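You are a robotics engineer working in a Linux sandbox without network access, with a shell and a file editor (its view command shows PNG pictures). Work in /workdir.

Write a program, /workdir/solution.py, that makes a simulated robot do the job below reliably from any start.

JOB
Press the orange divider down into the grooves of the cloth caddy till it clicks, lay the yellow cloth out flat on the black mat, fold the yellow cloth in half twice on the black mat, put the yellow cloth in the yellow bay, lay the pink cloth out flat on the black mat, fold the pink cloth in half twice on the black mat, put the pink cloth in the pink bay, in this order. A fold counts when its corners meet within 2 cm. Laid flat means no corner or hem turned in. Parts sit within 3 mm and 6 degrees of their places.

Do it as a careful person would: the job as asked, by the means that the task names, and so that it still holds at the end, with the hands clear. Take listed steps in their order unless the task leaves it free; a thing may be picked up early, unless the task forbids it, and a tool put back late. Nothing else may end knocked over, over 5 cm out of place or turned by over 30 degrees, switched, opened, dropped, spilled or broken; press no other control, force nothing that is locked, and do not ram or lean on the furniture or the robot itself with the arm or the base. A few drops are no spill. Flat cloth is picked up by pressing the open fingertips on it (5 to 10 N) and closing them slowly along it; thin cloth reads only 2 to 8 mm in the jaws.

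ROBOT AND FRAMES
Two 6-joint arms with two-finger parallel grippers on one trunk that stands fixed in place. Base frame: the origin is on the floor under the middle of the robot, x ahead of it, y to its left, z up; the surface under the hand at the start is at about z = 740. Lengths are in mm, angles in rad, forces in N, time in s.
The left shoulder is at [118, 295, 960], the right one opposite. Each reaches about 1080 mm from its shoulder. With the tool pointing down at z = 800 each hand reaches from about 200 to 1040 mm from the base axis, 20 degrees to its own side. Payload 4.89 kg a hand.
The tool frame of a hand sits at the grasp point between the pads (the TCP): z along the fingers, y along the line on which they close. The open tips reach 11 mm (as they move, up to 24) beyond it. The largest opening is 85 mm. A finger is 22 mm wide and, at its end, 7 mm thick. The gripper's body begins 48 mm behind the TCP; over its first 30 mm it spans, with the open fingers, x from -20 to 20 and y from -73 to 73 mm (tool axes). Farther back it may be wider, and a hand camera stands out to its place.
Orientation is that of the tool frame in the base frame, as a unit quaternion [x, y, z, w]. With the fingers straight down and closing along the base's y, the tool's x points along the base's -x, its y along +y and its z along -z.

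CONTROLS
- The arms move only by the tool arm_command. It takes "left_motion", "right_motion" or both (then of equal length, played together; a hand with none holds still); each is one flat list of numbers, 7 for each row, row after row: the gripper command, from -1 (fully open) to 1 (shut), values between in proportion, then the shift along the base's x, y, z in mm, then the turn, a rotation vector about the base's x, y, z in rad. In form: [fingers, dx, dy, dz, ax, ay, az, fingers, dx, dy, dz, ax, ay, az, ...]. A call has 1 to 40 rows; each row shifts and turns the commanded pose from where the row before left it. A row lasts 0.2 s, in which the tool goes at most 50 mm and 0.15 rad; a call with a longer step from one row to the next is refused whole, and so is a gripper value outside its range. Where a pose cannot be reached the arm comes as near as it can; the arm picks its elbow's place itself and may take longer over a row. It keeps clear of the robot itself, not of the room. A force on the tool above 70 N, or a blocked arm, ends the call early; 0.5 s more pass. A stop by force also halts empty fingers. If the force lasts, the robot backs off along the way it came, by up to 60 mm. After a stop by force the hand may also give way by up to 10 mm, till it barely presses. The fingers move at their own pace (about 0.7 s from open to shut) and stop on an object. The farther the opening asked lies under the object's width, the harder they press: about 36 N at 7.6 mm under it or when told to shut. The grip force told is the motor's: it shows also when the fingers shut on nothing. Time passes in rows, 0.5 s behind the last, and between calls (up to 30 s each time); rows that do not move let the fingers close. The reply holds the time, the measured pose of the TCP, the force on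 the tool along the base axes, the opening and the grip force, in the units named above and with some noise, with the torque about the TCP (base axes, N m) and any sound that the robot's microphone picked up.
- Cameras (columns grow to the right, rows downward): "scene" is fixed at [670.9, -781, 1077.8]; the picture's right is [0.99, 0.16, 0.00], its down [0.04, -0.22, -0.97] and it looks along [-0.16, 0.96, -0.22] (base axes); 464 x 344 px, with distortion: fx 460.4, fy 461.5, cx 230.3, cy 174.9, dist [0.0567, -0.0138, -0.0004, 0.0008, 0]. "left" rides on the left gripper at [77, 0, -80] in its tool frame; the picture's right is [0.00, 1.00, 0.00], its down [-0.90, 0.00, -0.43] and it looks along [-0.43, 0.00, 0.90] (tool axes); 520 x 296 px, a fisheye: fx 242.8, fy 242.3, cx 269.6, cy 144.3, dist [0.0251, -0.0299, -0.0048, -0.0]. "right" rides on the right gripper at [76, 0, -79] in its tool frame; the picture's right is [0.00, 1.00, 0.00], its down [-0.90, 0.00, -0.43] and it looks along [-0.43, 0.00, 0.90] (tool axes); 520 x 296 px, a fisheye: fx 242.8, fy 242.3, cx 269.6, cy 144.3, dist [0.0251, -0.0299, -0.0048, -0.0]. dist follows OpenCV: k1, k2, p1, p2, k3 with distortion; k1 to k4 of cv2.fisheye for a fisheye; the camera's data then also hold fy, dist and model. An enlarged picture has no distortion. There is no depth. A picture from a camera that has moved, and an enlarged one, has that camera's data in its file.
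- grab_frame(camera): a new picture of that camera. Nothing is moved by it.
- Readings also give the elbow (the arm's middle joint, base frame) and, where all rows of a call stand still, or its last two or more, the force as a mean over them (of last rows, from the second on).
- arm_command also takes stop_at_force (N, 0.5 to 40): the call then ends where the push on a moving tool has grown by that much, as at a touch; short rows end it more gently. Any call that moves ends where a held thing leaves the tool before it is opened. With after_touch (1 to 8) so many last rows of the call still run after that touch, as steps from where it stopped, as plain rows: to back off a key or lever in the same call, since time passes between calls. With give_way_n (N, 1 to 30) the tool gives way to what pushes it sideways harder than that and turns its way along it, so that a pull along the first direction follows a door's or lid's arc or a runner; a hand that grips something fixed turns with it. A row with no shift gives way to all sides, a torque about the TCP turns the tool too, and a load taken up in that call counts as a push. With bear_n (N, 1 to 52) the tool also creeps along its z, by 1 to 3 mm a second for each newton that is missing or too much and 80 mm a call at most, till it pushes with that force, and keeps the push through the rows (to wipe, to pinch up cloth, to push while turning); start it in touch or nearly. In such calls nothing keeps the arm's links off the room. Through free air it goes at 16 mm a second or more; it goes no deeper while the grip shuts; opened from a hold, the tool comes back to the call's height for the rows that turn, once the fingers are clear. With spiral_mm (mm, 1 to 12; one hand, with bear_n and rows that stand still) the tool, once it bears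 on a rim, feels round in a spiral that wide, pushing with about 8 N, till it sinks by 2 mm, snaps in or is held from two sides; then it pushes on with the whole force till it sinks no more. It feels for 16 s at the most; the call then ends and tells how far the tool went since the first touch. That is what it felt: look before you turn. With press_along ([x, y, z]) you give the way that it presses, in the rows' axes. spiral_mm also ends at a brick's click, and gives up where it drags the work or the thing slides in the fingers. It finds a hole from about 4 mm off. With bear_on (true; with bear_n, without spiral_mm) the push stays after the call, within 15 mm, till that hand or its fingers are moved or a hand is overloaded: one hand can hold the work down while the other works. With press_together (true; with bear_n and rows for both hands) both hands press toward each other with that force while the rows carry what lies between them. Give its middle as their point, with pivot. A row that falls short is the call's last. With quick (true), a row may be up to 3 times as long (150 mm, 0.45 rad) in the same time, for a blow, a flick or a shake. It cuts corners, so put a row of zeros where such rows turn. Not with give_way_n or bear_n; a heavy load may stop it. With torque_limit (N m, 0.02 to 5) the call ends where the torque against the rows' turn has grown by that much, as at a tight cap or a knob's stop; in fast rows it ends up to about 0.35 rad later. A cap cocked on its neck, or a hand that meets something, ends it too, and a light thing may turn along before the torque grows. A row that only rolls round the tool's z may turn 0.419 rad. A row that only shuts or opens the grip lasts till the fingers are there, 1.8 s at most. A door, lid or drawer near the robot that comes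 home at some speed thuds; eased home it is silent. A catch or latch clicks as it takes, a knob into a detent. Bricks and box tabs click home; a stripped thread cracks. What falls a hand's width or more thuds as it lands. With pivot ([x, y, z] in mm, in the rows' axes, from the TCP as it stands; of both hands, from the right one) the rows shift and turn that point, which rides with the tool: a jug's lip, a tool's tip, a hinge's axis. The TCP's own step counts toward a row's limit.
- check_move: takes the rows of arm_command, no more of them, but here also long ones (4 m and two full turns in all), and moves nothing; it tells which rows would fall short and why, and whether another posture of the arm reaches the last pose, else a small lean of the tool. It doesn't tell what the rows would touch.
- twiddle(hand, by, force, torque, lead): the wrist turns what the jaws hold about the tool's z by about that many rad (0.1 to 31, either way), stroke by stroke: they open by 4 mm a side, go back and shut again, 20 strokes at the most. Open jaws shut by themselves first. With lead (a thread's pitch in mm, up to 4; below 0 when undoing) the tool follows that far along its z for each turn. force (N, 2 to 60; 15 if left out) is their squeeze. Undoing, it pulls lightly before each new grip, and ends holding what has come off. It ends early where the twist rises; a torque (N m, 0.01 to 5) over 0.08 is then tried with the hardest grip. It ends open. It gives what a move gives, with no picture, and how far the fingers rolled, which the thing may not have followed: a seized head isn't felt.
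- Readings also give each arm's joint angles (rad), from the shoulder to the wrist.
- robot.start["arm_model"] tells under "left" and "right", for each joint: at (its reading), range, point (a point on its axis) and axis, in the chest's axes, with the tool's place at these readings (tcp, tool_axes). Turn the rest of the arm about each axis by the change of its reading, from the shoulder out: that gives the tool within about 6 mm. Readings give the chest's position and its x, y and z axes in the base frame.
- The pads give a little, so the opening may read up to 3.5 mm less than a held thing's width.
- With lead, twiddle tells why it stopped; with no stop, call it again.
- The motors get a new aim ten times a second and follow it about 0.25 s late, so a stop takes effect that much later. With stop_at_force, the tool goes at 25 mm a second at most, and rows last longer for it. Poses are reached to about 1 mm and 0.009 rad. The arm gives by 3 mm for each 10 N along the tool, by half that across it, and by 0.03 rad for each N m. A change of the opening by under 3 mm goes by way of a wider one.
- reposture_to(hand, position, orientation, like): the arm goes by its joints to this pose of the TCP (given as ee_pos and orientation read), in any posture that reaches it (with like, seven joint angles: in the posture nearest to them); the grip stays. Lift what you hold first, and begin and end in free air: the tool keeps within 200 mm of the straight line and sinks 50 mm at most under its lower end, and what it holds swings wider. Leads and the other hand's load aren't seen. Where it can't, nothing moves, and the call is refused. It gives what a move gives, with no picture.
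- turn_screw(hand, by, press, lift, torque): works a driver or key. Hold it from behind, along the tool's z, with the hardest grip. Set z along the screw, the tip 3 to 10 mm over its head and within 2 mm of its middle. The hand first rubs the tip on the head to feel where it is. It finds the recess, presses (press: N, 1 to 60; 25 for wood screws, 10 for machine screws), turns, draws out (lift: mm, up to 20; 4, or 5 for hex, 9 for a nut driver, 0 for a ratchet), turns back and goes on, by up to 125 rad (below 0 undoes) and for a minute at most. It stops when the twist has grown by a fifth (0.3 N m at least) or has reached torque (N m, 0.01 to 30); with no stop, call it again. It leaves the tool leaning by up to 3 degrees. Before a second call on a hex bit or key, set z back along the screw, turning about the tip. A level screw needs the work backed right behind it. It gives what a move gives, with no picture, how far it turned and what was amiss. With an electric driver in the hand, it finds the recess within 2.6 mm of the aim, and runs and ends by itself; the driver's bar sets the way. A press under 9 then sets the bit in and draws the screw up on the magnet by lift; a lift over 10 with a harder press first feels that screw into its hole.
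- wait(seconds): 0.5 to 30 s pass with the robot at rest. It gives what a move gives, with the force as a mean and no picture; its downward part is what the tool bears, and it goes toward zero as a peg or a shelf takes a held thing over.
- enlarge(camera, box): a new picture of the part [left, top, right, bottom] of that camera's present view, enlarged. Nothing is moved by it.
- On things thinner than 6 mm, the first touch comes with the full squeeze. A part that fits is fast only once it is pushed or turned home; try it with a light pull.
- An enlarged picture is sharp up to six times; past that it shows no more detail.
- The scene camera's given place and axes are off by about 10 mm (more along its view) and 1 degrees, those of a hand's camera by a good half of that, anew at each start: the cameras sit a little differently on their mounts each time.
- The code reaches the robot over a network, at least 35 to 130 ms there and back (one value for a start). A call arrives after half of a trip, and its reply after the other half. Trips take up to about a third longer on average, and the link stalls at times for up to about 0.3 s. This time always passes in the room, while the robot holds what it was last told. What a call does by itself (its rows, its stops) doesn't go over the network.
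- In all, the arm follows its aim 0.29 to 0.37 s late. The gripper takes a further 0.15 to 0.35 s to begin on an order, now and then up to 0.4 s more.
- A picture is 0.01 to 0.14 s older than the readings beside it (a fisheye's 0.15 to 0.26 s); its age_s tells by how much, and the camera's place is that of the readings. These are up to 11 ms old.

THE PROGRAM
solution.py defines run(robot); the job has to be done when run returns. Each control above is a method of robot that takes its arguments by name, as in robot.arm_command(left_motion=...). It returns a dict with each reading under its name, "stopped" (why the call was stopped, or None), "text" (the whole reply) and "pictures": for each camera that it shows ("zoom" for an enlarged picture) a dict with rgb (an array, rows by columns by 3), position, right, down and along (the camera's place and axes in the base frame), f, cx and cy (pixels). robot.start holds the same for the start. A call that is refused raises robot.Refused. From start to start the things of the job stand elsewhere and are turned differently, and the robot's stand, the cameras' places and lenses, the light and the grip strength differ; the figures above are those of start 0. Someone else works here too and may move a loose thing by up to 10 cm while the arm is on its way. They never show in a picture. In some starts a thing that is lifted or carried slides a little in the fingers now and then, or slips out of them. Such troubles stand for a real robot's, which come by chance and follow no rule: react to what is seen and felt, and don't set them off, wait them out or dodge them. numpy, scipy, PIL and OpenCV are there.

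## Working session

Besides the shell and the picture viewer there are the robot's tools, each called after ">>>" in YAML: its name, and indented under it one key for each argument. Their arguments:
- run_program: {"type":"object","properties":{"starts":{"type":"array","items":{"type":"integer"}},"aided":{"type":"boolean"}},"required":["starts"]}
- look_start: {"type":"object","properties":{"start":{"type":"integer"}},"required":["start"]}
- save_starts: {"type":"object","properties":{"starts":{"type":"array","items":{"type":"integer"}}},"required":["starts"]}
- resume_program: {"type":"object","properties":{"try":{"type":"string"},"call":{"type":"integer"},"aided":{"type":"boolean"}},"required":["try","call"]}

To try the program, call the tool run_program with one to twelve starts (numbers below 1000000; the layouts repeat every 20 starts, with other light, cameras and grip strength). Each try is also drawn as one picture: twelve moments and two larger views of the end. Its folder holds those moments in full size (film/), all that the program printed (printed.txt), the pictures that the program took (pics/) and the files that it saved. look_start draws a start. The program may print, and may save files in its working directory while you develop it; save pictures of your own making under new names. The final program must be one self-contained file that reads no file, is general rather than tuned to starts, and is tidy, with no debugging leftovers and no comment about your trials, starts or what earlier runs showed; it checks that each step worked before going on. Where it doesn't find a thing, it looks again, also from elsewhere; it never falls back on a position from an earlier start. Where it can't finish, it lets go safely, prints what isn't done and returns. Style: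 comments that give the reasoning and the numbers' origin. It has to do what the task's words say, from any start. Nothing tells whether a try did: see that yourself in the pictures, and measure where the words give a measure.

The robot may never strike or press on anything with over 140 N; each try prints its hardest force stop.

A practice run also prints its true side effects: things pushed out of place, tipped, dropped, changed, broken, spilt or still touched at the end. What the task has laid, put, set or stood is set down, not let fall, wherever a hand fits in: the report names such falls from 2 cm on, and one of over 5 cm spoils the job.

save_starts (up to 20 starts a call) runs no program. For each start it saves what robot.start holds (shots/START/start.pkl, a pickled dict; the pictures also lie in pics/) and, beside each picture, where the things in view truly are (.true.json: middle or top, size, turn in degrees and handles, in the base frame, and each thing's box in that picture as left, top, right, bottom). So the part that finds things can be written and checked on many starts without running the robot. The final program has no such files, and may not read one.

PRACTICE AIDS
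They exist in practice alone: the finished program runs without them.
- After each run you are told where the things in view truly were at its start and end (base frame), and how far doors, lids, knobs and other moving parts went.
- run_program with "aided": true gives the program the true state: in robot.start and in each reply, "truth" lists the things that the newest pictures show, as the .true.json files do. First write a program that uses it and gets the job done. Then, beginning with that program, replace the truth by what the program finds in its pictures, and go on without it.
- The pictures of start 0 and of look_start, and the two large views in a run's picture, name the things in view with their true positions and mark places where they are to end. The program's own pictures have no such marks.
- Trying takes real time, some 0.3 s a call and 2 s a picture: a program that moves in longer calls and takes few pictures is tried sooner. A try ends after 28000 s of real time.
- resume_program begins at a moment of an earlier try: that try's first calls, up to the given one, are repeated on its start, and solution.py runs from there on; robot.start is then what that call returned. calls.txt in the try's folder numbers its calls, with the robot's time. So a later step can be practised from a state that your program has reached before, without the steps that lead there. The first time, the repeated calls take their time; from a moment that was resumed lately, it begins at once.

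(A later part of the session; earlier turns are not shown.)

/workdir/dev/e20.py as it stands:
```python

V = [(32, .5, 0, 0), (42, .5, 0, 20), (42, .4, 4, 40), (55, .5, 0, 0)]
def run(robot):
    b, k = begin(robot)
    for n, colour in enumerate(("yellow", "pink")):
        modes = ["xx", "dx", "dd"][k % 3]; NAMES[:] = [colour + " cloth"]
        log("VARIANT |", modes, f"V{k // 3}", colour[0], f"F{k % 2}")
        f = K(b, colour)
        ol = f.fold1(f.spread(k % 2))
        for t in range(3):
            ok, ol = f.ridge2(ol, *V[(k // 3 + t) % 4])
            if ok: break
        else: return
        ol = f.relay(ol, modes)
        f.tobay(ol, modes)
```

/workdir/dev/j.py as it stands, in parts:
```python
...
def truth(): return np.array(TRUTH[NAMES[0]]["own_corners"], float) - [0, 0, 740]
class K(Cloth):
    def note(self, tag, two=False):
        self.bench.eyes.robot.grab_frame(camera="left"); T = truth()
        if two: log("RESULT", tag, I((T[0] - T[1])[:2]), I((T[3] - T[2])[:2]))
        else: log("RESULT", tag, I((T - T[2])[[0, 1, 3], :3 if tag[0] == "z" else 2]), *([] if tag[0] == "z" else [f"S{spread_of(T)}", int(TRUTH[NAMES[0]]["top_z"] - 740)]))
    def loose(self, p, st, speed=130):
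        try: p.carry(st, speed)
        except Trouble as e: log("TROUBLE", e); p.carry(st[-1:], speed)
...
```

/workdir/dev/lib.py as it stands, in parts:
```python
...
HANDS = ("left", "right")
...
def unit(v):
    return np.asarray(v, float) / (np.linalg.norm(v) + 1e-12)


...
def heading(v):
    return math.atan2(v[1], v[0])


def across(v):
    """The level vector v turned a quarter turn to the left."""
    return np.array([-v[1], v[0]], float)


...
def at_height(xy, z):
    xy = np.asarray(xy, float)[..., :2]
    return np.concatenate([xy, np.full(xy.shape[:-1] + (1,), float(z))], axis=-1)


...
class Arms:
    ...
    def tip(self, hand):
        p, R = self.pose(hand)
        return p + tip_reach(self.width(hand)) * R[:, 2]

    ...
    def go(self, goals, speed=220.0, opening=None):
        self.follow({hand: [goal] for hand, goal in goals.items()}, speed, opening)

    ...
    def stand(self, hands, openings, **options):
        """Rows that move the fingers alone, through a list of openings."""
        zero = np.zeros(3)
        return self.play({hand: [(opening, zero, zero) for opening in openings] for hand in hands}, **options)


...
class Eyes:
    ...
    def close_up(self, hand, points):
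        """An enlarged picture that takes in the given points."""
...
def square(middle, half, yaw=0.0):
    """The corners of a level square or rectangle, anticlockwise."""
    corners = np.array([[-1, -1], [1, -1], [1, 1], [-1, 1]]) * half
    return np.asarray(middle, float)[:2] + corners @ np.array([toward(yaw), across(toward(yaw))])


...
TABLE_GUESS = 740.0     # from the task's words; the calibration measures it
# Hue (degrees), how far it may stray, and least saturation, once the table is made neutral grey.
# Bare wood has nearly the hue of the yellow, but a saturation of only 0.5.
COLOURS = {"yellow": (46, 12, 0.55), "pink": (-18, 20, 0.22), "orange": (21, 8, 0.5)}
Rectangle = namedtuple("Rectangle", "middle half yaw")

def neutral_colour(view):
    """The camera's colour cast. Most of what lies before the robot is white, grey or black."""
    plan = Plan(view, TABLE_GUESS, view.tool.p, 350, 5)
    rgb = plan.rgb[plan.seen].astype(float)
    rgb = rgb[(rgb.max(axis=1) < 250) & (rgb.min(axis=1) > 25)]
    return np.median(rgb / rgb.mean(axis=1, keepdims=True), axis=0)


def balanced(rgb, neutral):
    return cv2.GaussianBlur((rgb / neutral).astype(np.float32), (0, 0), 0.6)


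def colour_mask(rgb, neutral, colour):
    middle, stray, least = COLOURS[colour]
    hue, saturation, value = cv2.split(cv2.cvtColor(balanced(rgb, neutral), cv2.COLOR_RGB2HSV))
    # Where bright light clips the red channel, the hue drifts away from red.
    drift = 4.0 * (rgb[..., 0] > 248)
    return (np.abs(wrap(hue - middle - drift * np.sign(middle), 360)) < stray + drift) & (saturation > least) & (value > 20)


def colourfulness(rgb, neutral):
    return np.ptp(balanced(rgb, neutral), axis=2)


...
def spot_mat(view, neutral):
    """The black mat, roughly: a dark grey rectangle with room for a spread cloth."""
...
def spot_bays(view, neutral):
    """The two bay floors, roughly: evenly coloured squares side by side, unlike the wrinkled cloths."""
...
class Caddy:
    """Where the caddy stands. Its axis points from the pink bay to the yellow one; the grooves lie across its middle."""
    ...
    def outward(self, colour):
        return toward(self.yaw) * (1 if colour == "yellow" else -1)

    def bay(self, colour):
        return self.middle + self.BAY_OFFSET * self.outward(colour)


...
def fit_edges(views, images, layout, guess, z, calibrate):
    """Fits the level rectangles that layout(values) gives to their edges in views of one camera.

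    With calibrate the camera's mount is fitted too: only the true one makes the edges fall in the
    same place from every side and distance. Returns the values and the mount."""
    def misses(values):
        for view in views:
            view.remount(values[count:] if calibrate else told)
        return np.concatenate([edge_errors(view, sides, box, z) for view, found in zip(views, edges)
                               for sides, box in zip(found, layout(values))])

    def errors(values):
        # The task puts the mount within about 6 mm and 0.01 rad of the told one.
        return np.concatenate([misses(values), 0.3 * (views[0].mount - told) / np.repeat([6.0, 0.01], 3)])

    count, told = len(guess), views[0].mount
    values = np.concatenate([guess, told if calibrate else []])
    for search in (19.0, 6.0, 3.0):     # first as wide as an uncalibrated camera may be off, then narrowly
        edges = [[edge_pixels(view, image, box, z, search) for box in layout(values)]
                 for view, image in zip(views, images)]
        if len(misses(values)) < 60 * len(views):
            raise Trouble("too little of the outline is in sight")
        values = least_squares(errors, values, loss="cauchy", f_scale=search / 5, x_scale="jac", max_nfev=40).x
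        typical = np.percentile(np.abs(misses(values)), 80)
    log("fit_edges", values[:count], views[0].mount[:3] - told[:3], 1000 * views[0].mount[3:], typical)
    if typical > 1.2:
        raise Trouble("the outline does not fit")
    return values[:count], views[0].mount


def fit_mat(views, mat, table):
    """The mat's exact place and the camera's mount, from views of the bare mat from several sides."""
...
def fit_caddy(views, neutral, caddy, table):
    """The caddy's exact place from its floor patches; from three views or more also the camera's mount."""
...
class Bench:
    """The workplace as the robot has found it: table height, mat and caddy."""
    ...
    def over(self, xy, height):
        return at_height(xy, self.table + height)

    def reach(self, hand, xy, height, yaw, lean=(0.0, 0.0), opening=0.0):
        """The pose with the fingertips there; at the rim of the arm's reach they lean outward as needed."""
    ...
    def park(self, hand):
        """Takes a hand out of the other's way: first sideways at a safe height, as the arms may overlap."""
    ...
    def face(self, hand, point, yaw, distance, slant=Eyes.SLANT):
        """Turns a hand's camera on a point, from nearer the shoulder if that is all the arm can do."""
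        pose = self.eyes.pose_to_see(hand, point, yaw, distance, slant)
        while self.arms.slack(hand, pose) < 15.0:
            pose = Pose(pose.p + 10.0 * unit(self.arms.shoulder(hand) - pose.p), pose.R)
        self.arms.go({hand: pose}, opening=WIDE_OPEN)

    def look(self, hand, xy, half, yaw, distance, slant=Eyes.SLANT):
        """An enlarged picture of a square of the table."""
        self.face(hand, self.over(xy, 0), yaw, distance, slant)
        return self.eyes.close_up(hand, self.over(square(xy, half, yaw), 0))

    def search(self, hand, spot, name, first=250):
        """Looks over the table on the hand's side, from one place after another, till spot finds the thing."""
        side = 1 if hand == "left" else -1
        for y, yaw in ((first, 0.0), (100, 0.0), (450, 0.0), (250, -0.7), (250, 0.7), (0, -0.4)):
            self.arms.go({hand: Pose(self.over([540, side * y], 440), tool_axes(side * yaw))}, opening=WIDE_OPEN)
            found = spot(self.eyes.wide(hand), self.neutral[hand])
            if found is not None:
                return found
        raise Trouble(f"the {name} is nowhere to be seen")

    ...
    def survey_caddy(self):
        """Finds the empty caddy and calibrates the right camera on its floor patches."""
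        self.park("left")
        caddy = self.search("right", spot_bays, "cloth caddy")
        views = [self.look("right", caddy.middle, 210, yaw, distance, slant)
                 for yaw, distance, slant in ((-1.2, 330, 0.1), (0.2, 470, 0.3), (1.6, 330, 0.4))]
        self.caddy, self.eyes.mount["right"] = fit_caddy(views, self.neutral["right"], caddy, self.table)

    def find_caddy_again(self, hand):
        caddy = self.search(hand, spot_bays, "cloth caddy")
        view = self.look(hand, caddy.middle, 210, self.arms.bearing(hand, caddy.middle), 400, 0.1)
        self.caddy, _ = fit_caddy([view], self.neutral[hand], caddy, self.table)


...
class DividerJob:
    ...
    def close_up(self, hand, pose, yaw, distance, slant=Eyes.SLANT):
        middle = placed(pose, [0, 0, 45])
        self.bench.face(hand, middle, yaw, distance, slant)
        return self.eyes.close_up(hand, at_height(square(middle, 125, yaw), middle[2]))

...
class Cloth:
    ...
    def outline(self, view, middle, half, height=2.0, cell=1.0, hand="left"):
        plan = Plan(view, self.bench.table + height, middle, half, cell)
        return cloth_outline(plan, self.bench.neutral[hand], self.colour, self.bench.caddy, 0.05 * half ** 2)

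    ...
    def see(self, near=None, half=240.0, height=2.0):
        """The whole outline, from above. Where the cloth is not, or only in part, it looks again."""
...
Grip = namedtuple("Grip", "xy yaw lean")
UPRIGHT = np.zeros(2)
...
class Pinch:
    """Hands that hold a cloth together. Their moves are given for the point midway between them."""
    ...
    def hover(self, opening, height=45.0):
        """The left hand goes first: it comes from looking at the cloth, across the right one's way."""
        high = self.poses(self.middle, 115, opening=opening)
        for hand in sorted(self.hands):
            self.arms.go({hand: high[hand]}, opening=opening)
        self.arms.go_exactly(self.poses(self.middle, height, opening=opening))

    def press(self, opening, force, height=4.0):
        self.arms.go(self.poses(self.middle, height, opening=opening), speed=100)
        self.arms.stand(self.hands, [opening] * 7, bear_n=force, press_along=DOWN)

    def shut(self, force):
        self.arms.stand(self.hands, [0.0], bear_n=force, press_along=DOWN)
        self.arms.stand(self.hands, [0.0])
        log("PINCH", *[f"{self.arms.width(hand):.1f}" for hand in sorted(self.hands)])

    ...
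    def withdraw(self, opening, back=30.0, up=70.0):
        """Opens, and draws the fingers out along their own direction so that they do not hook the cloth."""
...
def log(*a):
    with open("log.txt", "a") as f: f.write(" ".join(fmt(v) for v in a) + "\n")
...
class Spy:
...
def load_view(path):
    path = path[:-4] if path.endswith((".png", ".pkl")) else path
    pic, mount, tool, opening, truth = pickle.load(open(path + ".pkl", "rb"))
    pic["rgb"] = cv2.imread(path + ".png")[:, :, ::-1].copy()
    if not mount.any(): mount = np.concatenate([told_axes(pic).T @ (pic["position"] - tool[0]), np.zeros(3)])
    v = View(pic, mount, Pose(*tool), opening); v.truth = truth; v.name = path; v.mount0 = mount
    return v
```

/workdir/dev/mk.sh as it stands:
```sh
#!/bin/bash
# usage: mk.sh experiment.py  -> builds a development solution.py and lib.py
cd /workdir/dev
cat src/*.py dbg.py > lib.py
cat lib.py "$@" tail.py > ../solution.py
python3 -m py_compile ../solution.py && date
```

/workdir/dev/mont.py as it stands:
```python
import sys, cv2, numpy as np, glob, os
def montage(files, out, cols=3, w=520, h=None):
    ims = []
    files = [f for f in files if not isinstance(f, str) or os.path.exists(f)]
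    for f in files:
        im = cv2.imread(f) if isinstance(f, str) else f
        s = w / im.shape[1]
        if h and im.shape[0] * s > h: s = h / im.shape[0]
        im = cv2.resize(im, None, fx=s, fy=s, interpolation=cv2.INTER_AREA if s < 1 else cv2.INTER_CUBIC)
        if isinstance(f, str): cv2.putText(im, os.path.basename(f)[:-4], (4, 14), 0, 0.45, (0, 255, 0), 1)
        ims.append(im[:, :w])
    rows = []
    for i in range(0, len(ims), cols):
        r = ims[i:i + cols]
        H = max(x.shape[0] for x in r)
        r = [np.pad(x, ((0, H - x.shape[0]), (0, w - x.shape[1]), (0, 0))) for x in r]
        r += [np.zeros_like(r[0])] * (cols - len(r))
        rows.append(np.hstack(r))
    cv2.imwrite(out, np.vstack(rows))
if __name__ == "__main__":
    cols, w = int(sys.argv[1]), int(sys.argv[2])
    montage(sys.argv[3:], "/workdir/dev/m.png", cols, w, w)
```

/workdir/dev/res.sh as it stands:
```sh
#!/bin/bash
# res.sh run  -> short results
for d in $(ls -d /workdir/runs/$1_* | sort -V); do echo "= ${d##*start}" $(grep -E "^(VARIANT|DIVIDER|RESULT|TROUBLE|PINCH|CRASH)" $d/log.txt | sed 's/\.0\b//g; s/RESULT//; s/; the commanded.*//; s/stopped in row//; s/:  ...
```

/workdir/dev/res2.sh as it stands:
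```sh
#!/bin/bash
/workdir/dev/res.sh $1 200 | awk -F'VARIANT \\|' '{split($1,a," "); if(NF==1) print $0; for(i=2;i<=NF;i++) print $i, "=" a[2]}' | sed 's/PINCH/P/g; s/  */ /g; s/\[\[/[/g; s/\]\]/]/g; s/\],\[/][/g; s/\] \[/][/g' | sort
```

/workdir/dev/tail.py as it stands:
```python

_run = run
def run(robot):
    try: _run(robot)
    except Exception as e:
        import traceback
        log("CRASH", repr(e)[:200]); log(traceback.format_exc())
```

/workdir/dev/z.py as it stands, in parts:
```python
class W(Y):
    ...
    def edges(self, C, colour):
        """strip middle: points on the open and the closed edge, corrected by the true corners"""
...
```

```bash
cd /workdir/dev; ./res2.sh 025 | grep -E "^ d" | sed 's/flat.*f2/f2/; s/TROUBLE[^P]*//g' | cut -c1-260; grep TRUE ../runs/025_start141/log.txt | tail -1
```

```text
 dd V0 p F0 f2 [-10,27][-3,18][-1,-6] S34 31 P 3.2 2.7 z [3,21,18][4,20,13][-3,-3,1] re [-3,36][4,24][-2,-4] S40 37 P 4 2.6 z [-2,35,30][-6,30,21][-4,-2,3] bay [4,35][-3,28][2,1] S36 41 =142
 dd V0 y F0 f2 [-9,21][-1,7][-2,-4] S26 29 P 3.7 0 z [102,28,-166][2,3,0][-4,-5,0] re [-17,78][-6,9][0,-2] S82 43 P 3.5 5.6 z [10,108,33][-1,32,-12][7,3,14] bay [16,91][10,61][19,9] S92 52 =142
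 dd V1 y F1 f2 [-13,16][-2,5][-7,-4] S21 23 P 3.4 0 z [2,4,-2][0,1,0][-3,-4,0] re [-2,9][-1,7][-2,6] S20 39 P 2.3 5.3 z [6,8,-23][3,4,-8][-2,-25,-8] 
 dd V3 p F1 f2 [-16,24][-2,2][-9,9] S28 28 P 2.7 1.6 z [-1,7,16][0,2,-5][-5,3,18] re [-3,11][-33,20][2,3] S39 31 P 4.1 3.2 z [18,26,25][5,8,-1][2,3,2] bay [6,24][-27,23][0,4] S35 41 =151
 dd V3 y F1 f2 [-8,5][-1,-8][-3,1] S14 25 P 3.6 3.1 z [0,0,-7][-3,-3,-10][-4,-2,12] re [-15,-2][-19,-7][2,9] S29 30 P 2.6 4.1 z [72,9,-160][74,-3,-167][3,2,5] bay [-201,13][-80,52][-7,9] S201 101 =151
 dx V0 p F1 f2 [-9,10][-6,4][-7,0] S13 17 P 4.6 0 z [-6,-3,7][-7,-4,7][-10,-8,22] re [-8,8][-5,0][-4,4] S16 36 P 4 2.7 
 dx V0 y F1 f2 [-8,24][-3,13][-4,-3] S27 29 P 3.7 2.1 z [6,8,7][5,5,4][-2,-3,1] re [2,18][2,4][4,-3] S21 26 P 4.4 3 z [14,18,9][9,10,5][3,2,1] bay [5,14][3,10][6,1] S15 35 =141
 dx V1 p F0 f2 [-11,10][-4,0][-9,-1] S15 23 P 3.7 0 z [-5,-2,2][-1,0,-4][-7,-6,14] re [-7,1][-8,-4][-3,-3] S24 42 CRASH Trouble('the left hand fell short of its goal') =144
 dx V1 y F0 f2 [-10,7][-1,-2][-7,-3] S12 18 P 3.2 0 z [65,51,-180][4,4,-12][-1,-3,9] re [-36,58][-11,-4][0,2] S71 42 P 2.2 1.9 z [-96,115,150][-31,86,-16][-81,-3,70] bay [103,153][-9,224][8,51] S226 74 =144
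 dx V3 p F0 f2 [-11,18][-2,6][-4,4] S21 18 P 3.9 0.2 z [0,1,9][0,1,2][-5,-1,14] re [5,6][0,4][1,4] S13 34 P 4.3 1.2 z [12,18,6][15,3,-10][3,3,12] bay [10,19][12,0][3,20] S29 47 =150
 dx V3 y F0 f2 [-7,16][-1,5][0,1] S17 18 P 4.1 2.4 z [0,2,3][1,1,0][1,-1,3] re [1,6][0,0][5,0] S7 42 P 5.8 2.3 z [-3,-3,-2][-3,-4,-8][9,6,-2] bay [-3,-1][-5,-4][10,8] S19 44 =150
      TRUE pink cloth [[707, 42, 753], [706, 39, 754], [710, 44, 754], [715, 34, 760]] top 777 open 0.21 {'centre': [633.0, -19.0, 756.0]}
```

```bash
cd /workdir/dev; python3 - <<'E'
import re
p='src/c_survey.py'; s=open(p).read()
old=s[s.index("# Hue (degrees), how far"):s.index("Rectangle = ")]
s=s.replace(old,'''# Lowest and highest hue (degrees) and least saturation, once the table is made neutral grey.
# Bare wood has nearly the hue of the yellow, but a saturation of only 0.5.
COLOURS = {"yellow": (34, 58, 0.55), "pink": (-38, 2, 0.22), "orange": (13, 29, 0.5)}
# Where bright light clips the red channel, a hue drifts away from red and the colour pales.
OVEREXPOSED = {"yellow": (40, 64, 0.52), "pink": (-64, -8, 0.1), "orange": (13, 39, 0.42)}
''')
s=s.replace('''def balanced(rgb, neutral):
    return cv2.GaussianBlur((rgb / neutral).astype(np.float32), (0, 0), 0.6)
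''','''def balanced(rgb, neutral):
    """Takes out the cast. All channels are cut off at one level, so that overexposed white stays white."""
    return cv2.GaussianBlur(np.minimum(rgb / neutral, 255 / neutral.max()).astype(np.float32), (0, 0), 0.6)
''')
old=s[s.index("    middle, stray, least = COLOURS"):s.index("\n\ndef colourfulness")]
s=s.replace(old,'''    def within(lowest, highest, least):
        return ((hue - lowest) % 360 < highest - lowest) & (saturation > least) & (value > 20)

    hue, saturation, value = cv2.split(cv2.cvtColor(balanced(rgb, neutral), cv2.COLOR_RGB2HSV))
    return within(*COLOURS[colour]) | within(*OVEREXPOSED[colour]) & (rgb[..., 0] > 248)
''')
s=s.replace('''        values = least_squares(errors, values, loss="cauchy", f_scale=search / 5, x_scale="jac", max_nfev=40).x''','''        values = least_squares(errors, values, loss="soft_l1", f_scale=search / 10, x_scale="jac", max_nfev=60).x''')
open(p,'w').write(s)
E
./mk.sh j.py e20.py; cat > t13.py <<'E'
from lib import *
import glob,sys,time
for d in sorted(glob.glob('../runs/02[45]_start*')):
    fs=sorted(glob.glob(d+'/v/*.pkl'))
    nl=neutral_colour(load_view(fs[0])); nr=neutral_colour(load_view(fs[1]))
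    views=[load_view(f) for f in fs[3:8]]
    whole=[b for b in (spot_mat(v,nl) for v in views[:3]) if b is not None]
    mat = max(whole, key=lambda box: box.half.prod())._replace(middle=np.mean([box.middle for box in whole], axis=0))
    t=time.time()
    try:
        m,mt=fit_mat(views,mat,740.3); old=[load_view(f).mount0 for f in fs[14:22] if f[-5]=='l']
        s=f"{m.middle.round(1)} {np.round((mt-old[0])*[1,1,1,1e3,1e3,1e3],1) if old else mt}"
    except Trouble as e: s=str(e)
    if len(fs)>12:
        c=spot_bays(load_view(fs[8]),nr); s+=f" | {c and c.middle.round()}"
        V=[load_view(f) for f in fs[9:16] if f[-5]=='r']; V=[v for v in V if v.picture.get('model')!='fisheye'][:3]
        if len(V)==3 and c:
            c,mt=fit_caddy(V,nr,c,740.3); s+=f" {c.middle.round(1)} {c.yaw:.3f}"
    print(d[-3:],s,f"{time.time()-t:.1f}s")
E
python3 t13.py
```

```text
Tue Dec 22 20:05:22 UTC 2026
100 [730.  329.7] [-0.  -0.1  0.1 -0.   0.  -0.1] | None 0.7s
101 [730.4 330.2] [-0.  -0.1  0.1 -0.   0.1 -0.1] | None 0.8s
102 [729.3 329.5] [ 0.  -0.1  0.1 -0.1 -0.   0. ] | None 0.7s
104 [729.8 330.1] [ 0. -0. -0. -0. -0.  0.] | None 0.8s
105 [730.4 329.2] [ 3.1 -2.4  1.4  4.   2.7 -0.6] | None 0.9s
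106 [730.3 330.1] [-0.  -0.  -0.  -0.   0.1 -0.1] | None 1.1s
107 [729.8 329.6] [-0. -0. -0. -0.  0.  0.] | None 0.6s
108 [729.6 329.1] [-0. -0.  0.  0.  0.  0.] | None 0.6s
109 [729.9 330.1] [-0.   0.1 -0.1  0.1  0.1 -0.1] | None 0.7s
110 [729.5 330.5] [ 0.  0.  0.  0. -0.  0.] | None 0.6s
123 [729.2 329.8] [-0.  -0.2  0.2 -0.1  0.  -0.1] | None 0.5s
131 [729.5 329.5] [ 0.  -0.1  0.1 -0.  -0.   0. ] | None 0.6s
140 [729.6 329.9] [-0.   0.1 -0.1  0.1 -0.   0. ] | None 0.8s
141 [730.3 330.7] [ 0.   0.1 -0.1  0.1  0.  -0. ] | None 0.5s
142 [730.1 329.3] [ 0.   0.1 -0.1  0.1 -0.   0. ] | None 0.5s
143 [729.8 330.4] [-0.   0.1 -0.1  0.   0.  -0. ] | None 0.5s
144 [730.1 330.9] [-0.  -0.1  0.1 -0.1  0.  -0. ] | None 0.5s
145 [730.  329.7] [-0.  -0.2  0.2 -0.1  0.  -0. ] | None 0.5s
146 [729.6 329.8] [ 1.7 -0.8 -2.  -0.9 -1.5 -1.1] | None 0.5s
147 [729.6 329.2] [-3.31522328e+00 -3.24801758e+01 -1.05893373e+02 -1.32088795e-02
  2.08235350e-03 -4.83283085e-03] | None 0.6s
148 [729.6 329.7] [ 5.74514303e+00 -4.20887946e+01 -1.12469885e+02 -1.71763816e-03
  1.29937829e-02  4.00515907e-03] 0.3s
149 [729.9 329.2] [-0.1 -0.2  0.1 -0.2  0.1 -0.2] | None 0.5s
150 [730.4 330. ] [-0. -0.  0. -0.  0. -0.] | None 0.6s
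151 [730.2 330.2] [-0.   0.1 -0.1  0.   0.1 -0.1] | None 0.5s
```

```bash
cd /workdir/runs; grep -n -B6 -A12 -m1 "RESULT f2" 025_start144/log.txt | cut -c1-190; head -5 025_start144/calls.txt | cut -c1-200; wc -l 025_start144/calls.txt
```

```text
235-    #189 [286s real 551] R n=14 p=[430.6, -199.7, 1001.3] F=[0.0, 0.0, -0.4] w=26.3 g=0.1  
236-    #190 [289s real 554] L n=13 p=[666.7, 263.7, 992.7] F=[-0.1, 0.2, -0.6] w=85.0 g=0.0  
237-    #191 [290s real 555]  
238-      TRUE yellow cloth [[715, 340, 741], [724, 331, 741], [725, 333, 742], [718, 330, 747]] top 758 open 0.27 {'centre': [656.0, 256.0, 745.0]}
239-    view v/030_l
240-      TRUE yellow cloth [[715, 340, 741], [724, 331, 741], [725, 333, 742], [718, 330, 747]] top 758 open 0.27 {'centre': [656.0, 256.0, 745.0]}
241:RESULT f2 [[-10, 7], [-1, -2], [-7, -3]] S12 18
242-    #194 [292s real 558] L n=4 p=[753.6, 320.2, 852.0] F=[0.0, 0.1, 0.4] w=85.0 g=0.0  
243-    #195 [293s real 559]  
244-      TRUE yellow cloth [[715, 340, 741], [724, 331, 741], [725, 333, 742], [718, 330, 747]] top 758 open 0.27 {'centre': [656.0, 256.0, 745.0]}
245-    view v/031_l
246-gap [-35.4, 117.4]
247-    #197 [298s real 562] L n=17 p=[708.9, 320.1, 878.7] F=[0.4, -1.2, 0.1] w=52.3 g=0.0  
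248-    #198 [301s real 565] R n=12 p=[739.7, 195.3, 876.9] F=[-0.3, 0.4, 0.2] w=52.5 g=0.1  
249-    #199 [302s real 566]  
250-    #200 [303s real 567] L n=2 p=[709.4, 320.6, 809.4] F=[-0.4, -0.4, 0.3] w=52.3 g=0.0 R n=2 p=[741.5, 196.6, 807.6] F=[0.7, 0.4, -0.2] w=52.5 g=0.0  
251-    #201 [304s real 568]  
252-    #202 [306s real 569] L n=1 p=[708.4, 320.4, 807.5] F=[-0.7, 0.1, 0.6] w=52.3 g=0.0 R n=1 p=[740.5, 197.4, 808.0] F=[0.6, -0.4, -0.4] w=52.5 g=0.1  
253-    #203 [307s real 570] L n=2 p=[708.0, 320.3, 767.6] F=[-0.6, -0.6, 0.1] w=52.3 g=0.1 R n=2 p=[741.6, 196.5, 768.7] F=[1.3, -1.1, -0.6] w=52.5 g=0.0  
1 0.1 s grab_frame
2 0.2 s grab_frame
3 2.8 s arm_command
4 4.0 s wait
5 6.8 s arm_command
432 025_start144/calls.txt
```

```bash
cd /workdir/dev; sed -i 's/self.search("right", spot_bays, "cloth caddy")/self.search("right", spot_bays, "cloth caddy", 50)/; s/self.search(hand, spot_bays, "cloth caddy")/self.search(hand, spot_bays, "cloth caddy", 50)/; s/((first, 0.0), (100, 0.0), (450, 0.0)/((first, 0.0), (150, 0.0), (450, 0.0)/' src/d_bench.py; sed -i 's/spot_bays(load_view(fs\[8\]),nr)/spot_bays(load_view(fs[9]),nr)/' t13.py; python3 t13.py | sed 's/ .*|//' | tr '\n' ';'; grep fit_edges ../runs/024_start105/log.txt | head -1; grep -c . log.txt; grep "^fit_edges \[730.4, 329.2" log.txt | tail -1; rm log.txt
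cat > rs.py <<'E'
import sys,re,glob,pickle,numpy as np
# rs.py run_folder pattern occurrence -> header for resume
d='/workdir/runs/'+sys.argv[1]; L=open(d+'/log.txt').read().split('\n')
i=[i for i,l in enumerate(L) if re.match(sys.argv[2],l)][int(sys.argv[3])]
n=[int(m.group(1)) for l in L[:i] for m in [re.match(r'    #(\d+)',l)] if m][-1]
M={h:pickle.load(open(sorted(glob.glob(d+f'/v/*_{h[0]}.pkl'))[-1],'rb'))[1].tolist() for h in ('left','right')}
import cv2
from lib import load_view, neutral_colour
N={h:neutral_colour(load_view(sorted(glob.glob(d+f'/v/*_{h[0]}.pkl'))[0])).tolist() for h in ('left','right')}
t=[float(l.split()[1]) for l in L if l.startswith('table')][0]
open('/workdir/dev/hdr.py','w').write(f'''
def resume(robot):
    robot = Spy(robot); b = Bench(robot); b.table = {t}
    b.mat = Rectangle(np.array([730., 330]), np.array([200., 200]), 0.0); b.caddy = Caddy([730., 0], 0.0)
    for h in HANDS: b.eyes.mount[h] = np.array({M}[h]); b.neutral[h] = np.array({N}[h])
    return b
''')
print('call',n)
E
python3 rs.py 025_start144 "RESULT f2" 0; python3 mont.py 2 500 ../runs/025_start144/v/03[01]_l.png
```

```text
100 [726.  -5.] [ 7.302e+02 -2.000e-01] 0.000 1.6s;101 [730.  -5.] [7.303e+02 1.000e-01] -0.000 1.3s;102 [729.  -0.] [ 7.296e+02 -3.000e-01] 0.010 1.2s;104 [726.  -0.] [7.301e+02 2.000e-01] 0.003 1.4s;105 [723. -10.] [ 7.301e+02 -4.000e-01] 0.006 1.0s;106 [722.  -2.] [730.2   0. ] 0.005 0.9s;107 [722.   7.] [ 7.3e+02 -3.0e-01] -0.002 0.9s;108 [718. -10.] [ 7.297e+02 -3.000e-01] 0.010 0.8s;109 [723.  -2.] [7.301e+02 1.000e-01] 0.003 0.9s;110 [729.   9.] [7.299e+02 3.000e-01] 0.001 0.9s;123 [726.  -2.] [ 7.298e+02 -1.000e-01] 0.009 1.0s;131 [724.  -5.] [ 7.297e+02 -3.000e-01] 0.011 0.9s;140 [728. -12.] [ 7.3e+02 -1.0e-01] 0.000 0.8s;141 [727.  -9.] [7.302e+02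 5.000e-01] 0.008 1.2s;142 [729.  -5.] [ 7.302e+02 -3.000e-01] 0.008 0.8s;143 [727.  -2.] [7.3e+02 3.0e-01] 0.006 1.0s;144 [723.  -1.] [7.301e+02 5.000e-01] -0.001 1.0s;145 [730.  -6.] [730.1  -0. ] 0.008 0.9s;146 [731. -10.] [ 7.298e+02 -1.000e-01] 0.016 1.0s;147 [729.6 329.2] [-3.31522328e+00 -3.24801758e+01 -1.05893373e+02 -1.32088795e-02; [727.  -2.] 0.3s;148 [729.6 329.7] [ 5.74514303e+00 -4.20887946e+01 -1.12469885e+02 -1.71763816e-03;  1.29937829e-02  4.00515907e-03] 0.3s;149 [732.   1.] [ 7.3e+02 -2.0e-01] 0.015 1.0s;150 [728.   2.] [7.304e+02 1.000e-01] 0.005 0.7s;151 [728.   8.] [ 7.299e+02 -1.000e-01] 0.001 0.7s;fit_edges [734.7, 324.8, 202.5, 201.7, -0.0] [0.4, -3.92, 4.86] [1.67, 3.96, 9.07] 0.24
70
fit_edges [730.4, 329.2, 200.7, 200.7, -0.0] [3.46, -6.32, 6.3] [5.68, 6.65, 8.49] 0.19
call 191
```

View /workdir/dev/m.png

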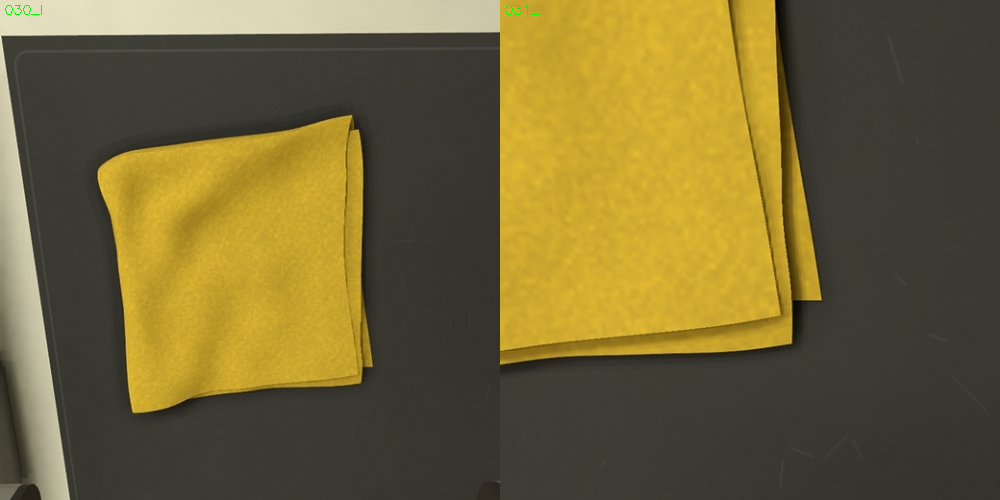

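```bash
cd /workdir/dev; python3 - <<'E'
p='src/c_survey.py'; s=open(p).read()
s=s.replace('''    for search in (19.0, 6.0, 3.0):     # first as wide as an uncalibrated camera may be off, then narrowly
''','''    # First as wide as an uncalibrated camera may be off, then narrowly and deaf to stray edges.
    for search, loss in ((19.0, "soft_l1"), (6.0, "cauchy"), (3.0, "cauchy")):
''')
s=s.replace('loss="soft_l1", f_scale=search / 10, x_scale="jac", max_nfev=60','loss=loss, f_scale=search / 5, x_scale="jac", max_nfev=60')
open(p,'w').write(s)
E
cat > k.py <<'E'
class G(K):
    def corner(self, ol):
        d = unit(self.ahead + self.aside); t = self.tip(ol, d)
        near = self.outline(self.bench.look("left", t - 15 * d, 55, -1.0, 200, .15), t - 15 * d, 45, 1, .25)
        m = near.inside[(near.inside @ d > (near.points @ d).max() - 25)].mean(0)
        return m + ((near.points @ d).max() - m @ d) * d, d
    def peek(self, xy):
        self.bench.eyes.close_up("right", at_height(square(xy, 38), 752))
    def cycle(self, ol, s, w, lean, force, watch=False):
        b, a = self.bench, self.arms
        t, d = self.corner(ol)
        p = Pinch(b, {"left": Grip(t - s * d, heading(-d), -lean * d)}); m = p.middle
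        p.hover(w)
        if watch: b.face("right", b.over(m, 10), 1.9, 260, 1.0)
        p.press(w, force, 4); p.shut(force); self.note("z")
        if watch: self.peek(m)
        self.loose(p, [(m - 8 * d, 35)]); self.note("z")
        if watch: self.peek(m)
        self.loose(p, [(m - 3 * d, 3)]); p.withdraw(40)
        if watch: self.peek(m)
        self.note("op")
        a.go({"left": b.reach("left", t - 16 * d, 45, heading(-d))}, opening=0.0)
        a.go({"left": b.reach("left", t - 16 * d, 5, heading(-d))}, 40)
        a.go({"left": b.reach("left", t - 16 * d, 100, heading(-d))}, 100)
        if watch: self.peek(m)
        ol = self.see(ol.middle, 130, 4); self.note("pr")
        return ol
E
cat > e21.py <<'E'
def run(robot):
    b = resume(robot); f = G(b, "yellow"); ol = f.see(np.array([656., 256]), 130, 4)
    for v in [(14, 44, 0, 9), (20, 50, .5, 9), (24, 80, 0, 9), (26, 40, 0, 9)]:
        log("VARIANT |", v)
        ol = f.cycle(ol, *v, watch=True)
E
./mk.sh hdr.py j.py k.py e21.py; python3 t13.py | grep -o "\] -\?0\.0[0-9]* " | tr -d '\n]'; rm log.txt; grep -h -m1 -i "caddy" ../runs/025_start146/*.txt | head -2 | cut -c1-300; python3 -c "
from lib import *
for s in (146,149,150): print(load_view(f'../runs/025_start{s}/v/012_r').truth['cloth caddy'])"
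```

```text
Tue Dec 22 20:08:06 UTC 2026
 0.000  -0.000  0.010  0.003  0.006  0.004  -0.002  0.010  0.003  0.001  0.009  0.011  0.001  0.008  0.008  0.006  -0.001  0.008  0.016  0.014  0.005  0.001 {'name': 'cloth caddy', 'centre': [730.0, 0.0, 760.0], 'size': [198.0, 396.0, 40.0], 'yaw': -90.0, 'tilt': 0, 'foot_top_z': [740.0, 780.0]}
{'name': 'cloth caddy', 'centre': [730.0, 0.0, 760.0], 'size': [198.0, 396.0, 40.0], 'yaw': -90.0, 'tilt': 0, 'foot_top_z': [740.0, 780.0]}
{'name': 'cloth caddy', 'centre': [730.0, 0.0, 760.0], 'size': [198.0, 396.0, 40.0], 'yaw': -90.0, 'tilt': 0, 'foot_top_z': [740.0, 780.0]}
```

>>> resume_program:
  try: "025_start144"
  call: 191
  aided: true

```text
start 144: the program ran to its end; ended at 524 s after 167 calls; force stops 0; side effects: none; picture: runs/026_start144/film.png
truly, at the start (base frame, mm): handled divider middle [726.0, -195.0, 788.0], turned -13.0 degrees; yellow cloth middle [630.0, 671.0, 755.0], its own corners [[554.0, 775.0, 747.0], [554.0, 568.0, 744.0], [705.0, 582.0, 741.0], [712.0, 776.0, 741.0]], 36% lying open; black mat top [730.0, 330.0, 740.0], turned 90.0 degrees; yellow bay top [828.0, 0.0, 744.0], turned 90.0 degrees; pink cloth middle [831.0, 671.0, 754.0], its own corners [[723.0, 769.0, 743.0], [744.0, 578.0, 741.0], [887.0, 573.0, 741.0], [900.0, 764.0, 741.0]], 37% lying open; pink bay top [632.0, 0.0, 744.0], turned 90.0 degrees; cloth caddy middle [730.0, 0.0, 760.0], turned -90.0 degrees
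truly, at the end (base frame, mm): handled divider middle [732.0, 1.0, 789.0], turned 90.0 degrees; yellow cloth middle [669.0, 264.0, 745.0], its own corners [[729.0, 343.0, 743.0], [737.0, 336.0, 745.0], [716.0, 340.0, 749.0], [725.0, 339.0, 754.0]], 26% lying open; black mat top [730.0, 330.0, 740.0], turned 90.0 degrees; yellow bay top [830.0, 1.0, 744.0], turned 90.0 degrees; pink cloth middle [832.0, 666.0, 754.0], its own corners [[723.0, 773.0, 743.0], [764.0, 544.0, 741.0], [890.0, 573.0, 741.0], [900.0, 764.0, 741.0]], 40% lying open; pink bay top [634.0, 1.0, 744.0], turned 90.0 degrees; silicone spacer middle [380.0, -305.0, 749.0], turned -90.0 degrees; silicone spacer middle [392.0, -355.0, 749.0], turned -90.0 degrees; carriage plate middle [540.0, -370.0, 762.0], turned -90.0 degrees; silicone spacer middle [380.0, -405.0, 749.0], turned -90.0 degrees; cloth caddy middle [732.0, 1.0, 760.0], turned -90.0 degrees; silicone spacer middle [392.0, -455.0, 749.0], turned -90.0 degrees; divider stand middle [726.0, -194.0, 751.0], turned -13.0 degrees; belt clamp middle [380.0, -530.0, 749.0], turned -96.0 degrees
```

```bash
cd /workdir/dev; ./res2.sh 026; grep -h "^fit_edges" ../runs/025_start14[69]/log.txt | cut -c1-120; python3 mont.py 4 300 $(ls ../runs/026_start144/v/*_r.png | tail -16)
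```

```text
 (14,44,0,9) P 4.8 z [-5,2,-13][-3,-2,-1][-4,-7,0] z [4,9,-37][-3,-2,-1][-4,-6,1] op [-2,5][-5,-1][-7,0] S15 21 pr [-5,6][-4,0][-7,0] S11 18 =144
 (20,50,0.5,9) P 3.6 z [2,-1,-3][-2,-1,-1][-3,-4,3] z [5,11,-32][-2,-2,-2][-2,-4,2] op [-8,9][-3,0][-3,-2] S14 20 pr [-11,10][-4,1][-4,-1] S15 18 =144
 (24,80,0,9) P 6.8 z [-5,-1,-16][-4,-3,1][-1,-4,9] z [-5,-1,-17][-5,-2,0][-1,-3,8] op [-5,-1][-5,-3][-2,-4] S16 28 pr [-7,1][-3,-3][-1,-4] S8 19 =144
 (26,40,0,9) P 5.7 z [1,1,-16][-1,2,-12][0,-3,-2] z [-2,16,-42][4,11,-40][-1,-4,-3] op [7,5][15,-1][3,-3] S21 24 pr [13,3][21,-4][9,-1] S21 23 =144
fit_edges [730.1, 329.1, 199.3, 199.3, 1.6] [12.2, -6.3, 1.6] [12.4, 1.4, -8.8] 0.27
fit_edges [729.8, -0.1, 0.0, 1.0] [1.41, -1.0, 0.62] [-0.3, 15.3, -20.9] 0.06
fit_edges [729.9, 329.2, 200.7, 200.7, -0.0] [-0.1, -3.9, 13.2] [19.1, 2.2, -0.5] 0.20
fit_edges [730.0, -0.3, 0.0, 1.0] [8.54, -1.97, 9.07] [0.4, -9.7, -12.0] 0.18
```

View /workdir/dev/m.png

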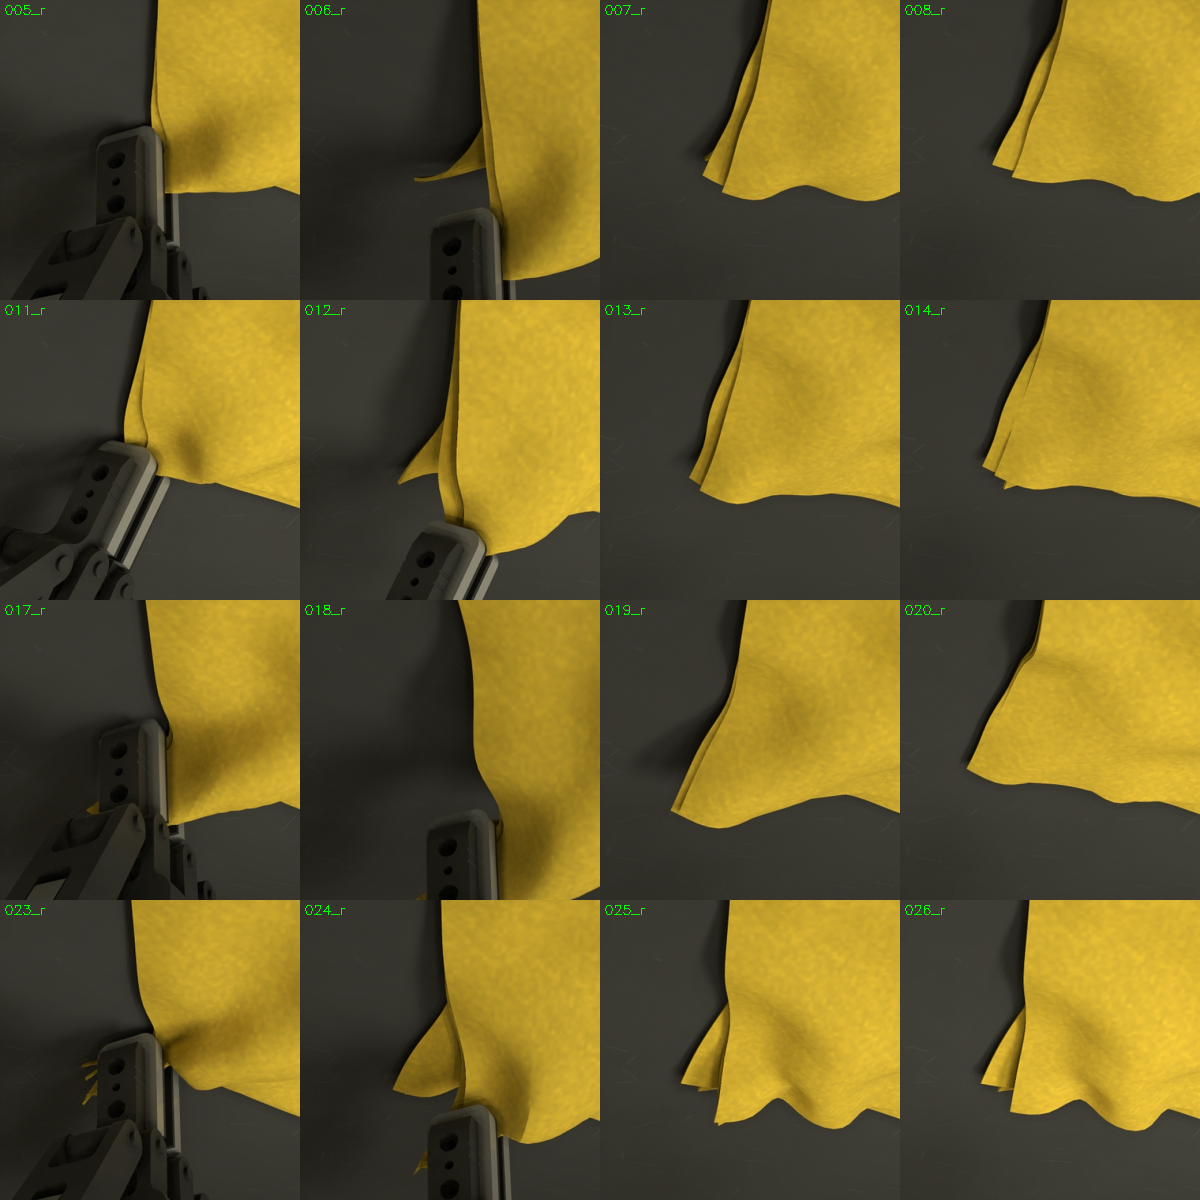

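```bash
cd /workdir/dev; cat >> k.py <<'E'
    def pat(self, xy, yaw, h=5):
        b, a = self.bench, self.arms
        a.go({"left": b.reach("left", xy, h + 50, yaw)}, opening=0.0); a.stand(["left"], [0.0])
        a.go({"left": b.reach("left", xy, h, yaw)}, 40)
        a.go({"left": b.reach("left", xy, 120, yaw)}, 100)
    def bay1(self, ol, s, w, force, watch=False, a0=-55, a1=70):
        b, a, cad = self.bench, self.arms, self.bench.caddy
        t, d = self.corner(ol)
        log("RESULT diag", int(np.ptp(ol.points @ d)), int(np.ptp(ol.points @ across(d))))
        p = Pinch(b, {"left": Grip(t - s * d, heading(-d), UPRIGHT)}); m = p.middle
        p.hover(w); p.press(w, force, 3); p.shut(force)
        self.loose(p, [(m - 8 * d, 35)]); self.note("z")
        self.loose(p, [(m - 45 * d, 120), (m - 110 * d, 205), (m - 130 * d, 260)])
        c = cad.bay(self.colour); e = unit(self.aside - cad.outward(self.colour))
        q = Pinch(b, {"left": Grip(c, heading(-e), UPRIGHT)})
        self.loose(q, [(c + a0 * e + 230 * self.aside, 260), (c + a0 * e, 260)])
        def look():
            if watch: self.bench.eyes.close_up("right", np.concatenate([b.over(square(c, 110), 0), b.over(square(c, 50), 230)]))
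        if watch: b.face("right", b.over(c, 80), 1.2, 400, .9)
        look(); self.loose(q, [(c + a0 * e, 185)], 80); look()
        self.loose(q, [(c + (a0 + 15) * e, 150), (c + (a1 - 72) * e, 102)], 80); look()
        self.loose(q, [(c + (a1 - 38) * e, 62), (c + a1 * e, 9)], 80); look()
        q.withdraw(30, 30, 30); look(); self.note("op")
        self.pat(c + (a1 + s - 20) * e, heading(-e), 9)
        b.park("right"); b.look("left", c, 110, -.5, 300, .05); self.note("bay")
E
cat > e21.py <<'E'
def run(robot):
    b = resume(robot); f = G(b, "yellow"); ol = f.see(np.array([656., 256]), 130, 4)
    log("VARIANT |")
    f.bay1(ol, 26, 85, 9, True)
E
./mk.sh hdr.py j.py k.py e21.py
```

```text
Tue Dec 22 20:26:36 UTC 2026
```

>>> resume_program:
  try: "025_start144"
  call: 191
  aided: true

```text
start 144: the program ran to its end; ended at 363 s after 55 calls; force stops 0; side effects: none; picture: runs/027_start144/film.png
truly, at the start (base frame, mm): handled divider middle [726.0, -195.0, 788.0], turned -13.0 degrees; yellow cloth middle [630.0, 671.0, 755.0], its own corners [[554.0, 775.0, 747.0], [554.0, 568.0, 744.0], [705.0, 582.0, 741.0], [712.0, 776.0, 741.0]], 36% lying open; black mat top [730.0, 330.0, 740.0], turned 90.0 degrees; yellow bay top [828.0, 0.0, 744.0], turned 90.0 degrees; pink cloth middle [831.0, 671.0, 754.0], its own corners [[723.0, 769.0, 743.0], [744.0, 578.0, 741.0], [887.0, 573.0, 741.0], [900.0, 764.0, 741.0]], 37% lying open; pink bay top [632.0, 0.0, 744.0], turned 90.0 degrees; cloth caddy middle [730.0, 0.0, 760.0], turned -90.0 degrees
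truly, at the end (base frame, mm): handled divider middle [717.0, 3.0, 789.0], turned 90.0 degrees; yellow cloth middle [829.0, -1.0, 753.0], its own corners [[755.0, 67.0, 745.0], [765.0, 75.0, 745.0], [758.0, 75.0, 747.0], [758.0, 62.0, 750.0]], 26% lying open; black mat top [730.0, 330.0, 740.0], turned 90.0 degrees; yellow bay top [815.0, 4.0, 744.0], turned 90.0 degrees; pink cloth middle [832.0, 666.0, 754.0], its own corners [[723.0, 773.0, 743.0], [764.0, 544.0, 741.0], [890.0, 573.0, 741.0], [900.0, 764.0, 741.0]], 40% lying open; pink bay top [619.0, 3.0, 744.0], turned 90.0 degrees; cloth caddy middle [717.0, 3.0, 760.0], turned -90.0 degrees; silicone spacer middle [380.0, -305.0, 749.0], turned -90.0 degrees; silicone spacer middle [392.0, -355.0, 749.0], turned -90.0 degrees; divider stand middle [726.0, -194.0, 751.0], turned -13.0 degrees; carriage plate middle [540.0, -370.0, 762.0], turned -90.0 degrees; silicone spacer middle [380.0, -405.0, 749.0], turned -90.0 degrees; silicone spacer middle [392.0, -455.0, 749.0], turned -90.0 degrees; belt clamp middle [380.0, -530.0, 749.0], turned -96.0 degrees
```

```bash
cd /workdir/dev; ./res2.sh 027; python3 mont.py 3 400 $(ls ../runs/027_start144/v/*.png | tail -6)
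```

```text
 diag 201 217 P 6.2 z [-4,0,-23][-3,-5,-18][-13,-8,7] op [1,-4][10,1][7,-10] S22 35 bay [-3,-8][7,0][0,-13] S15 31 =144
```

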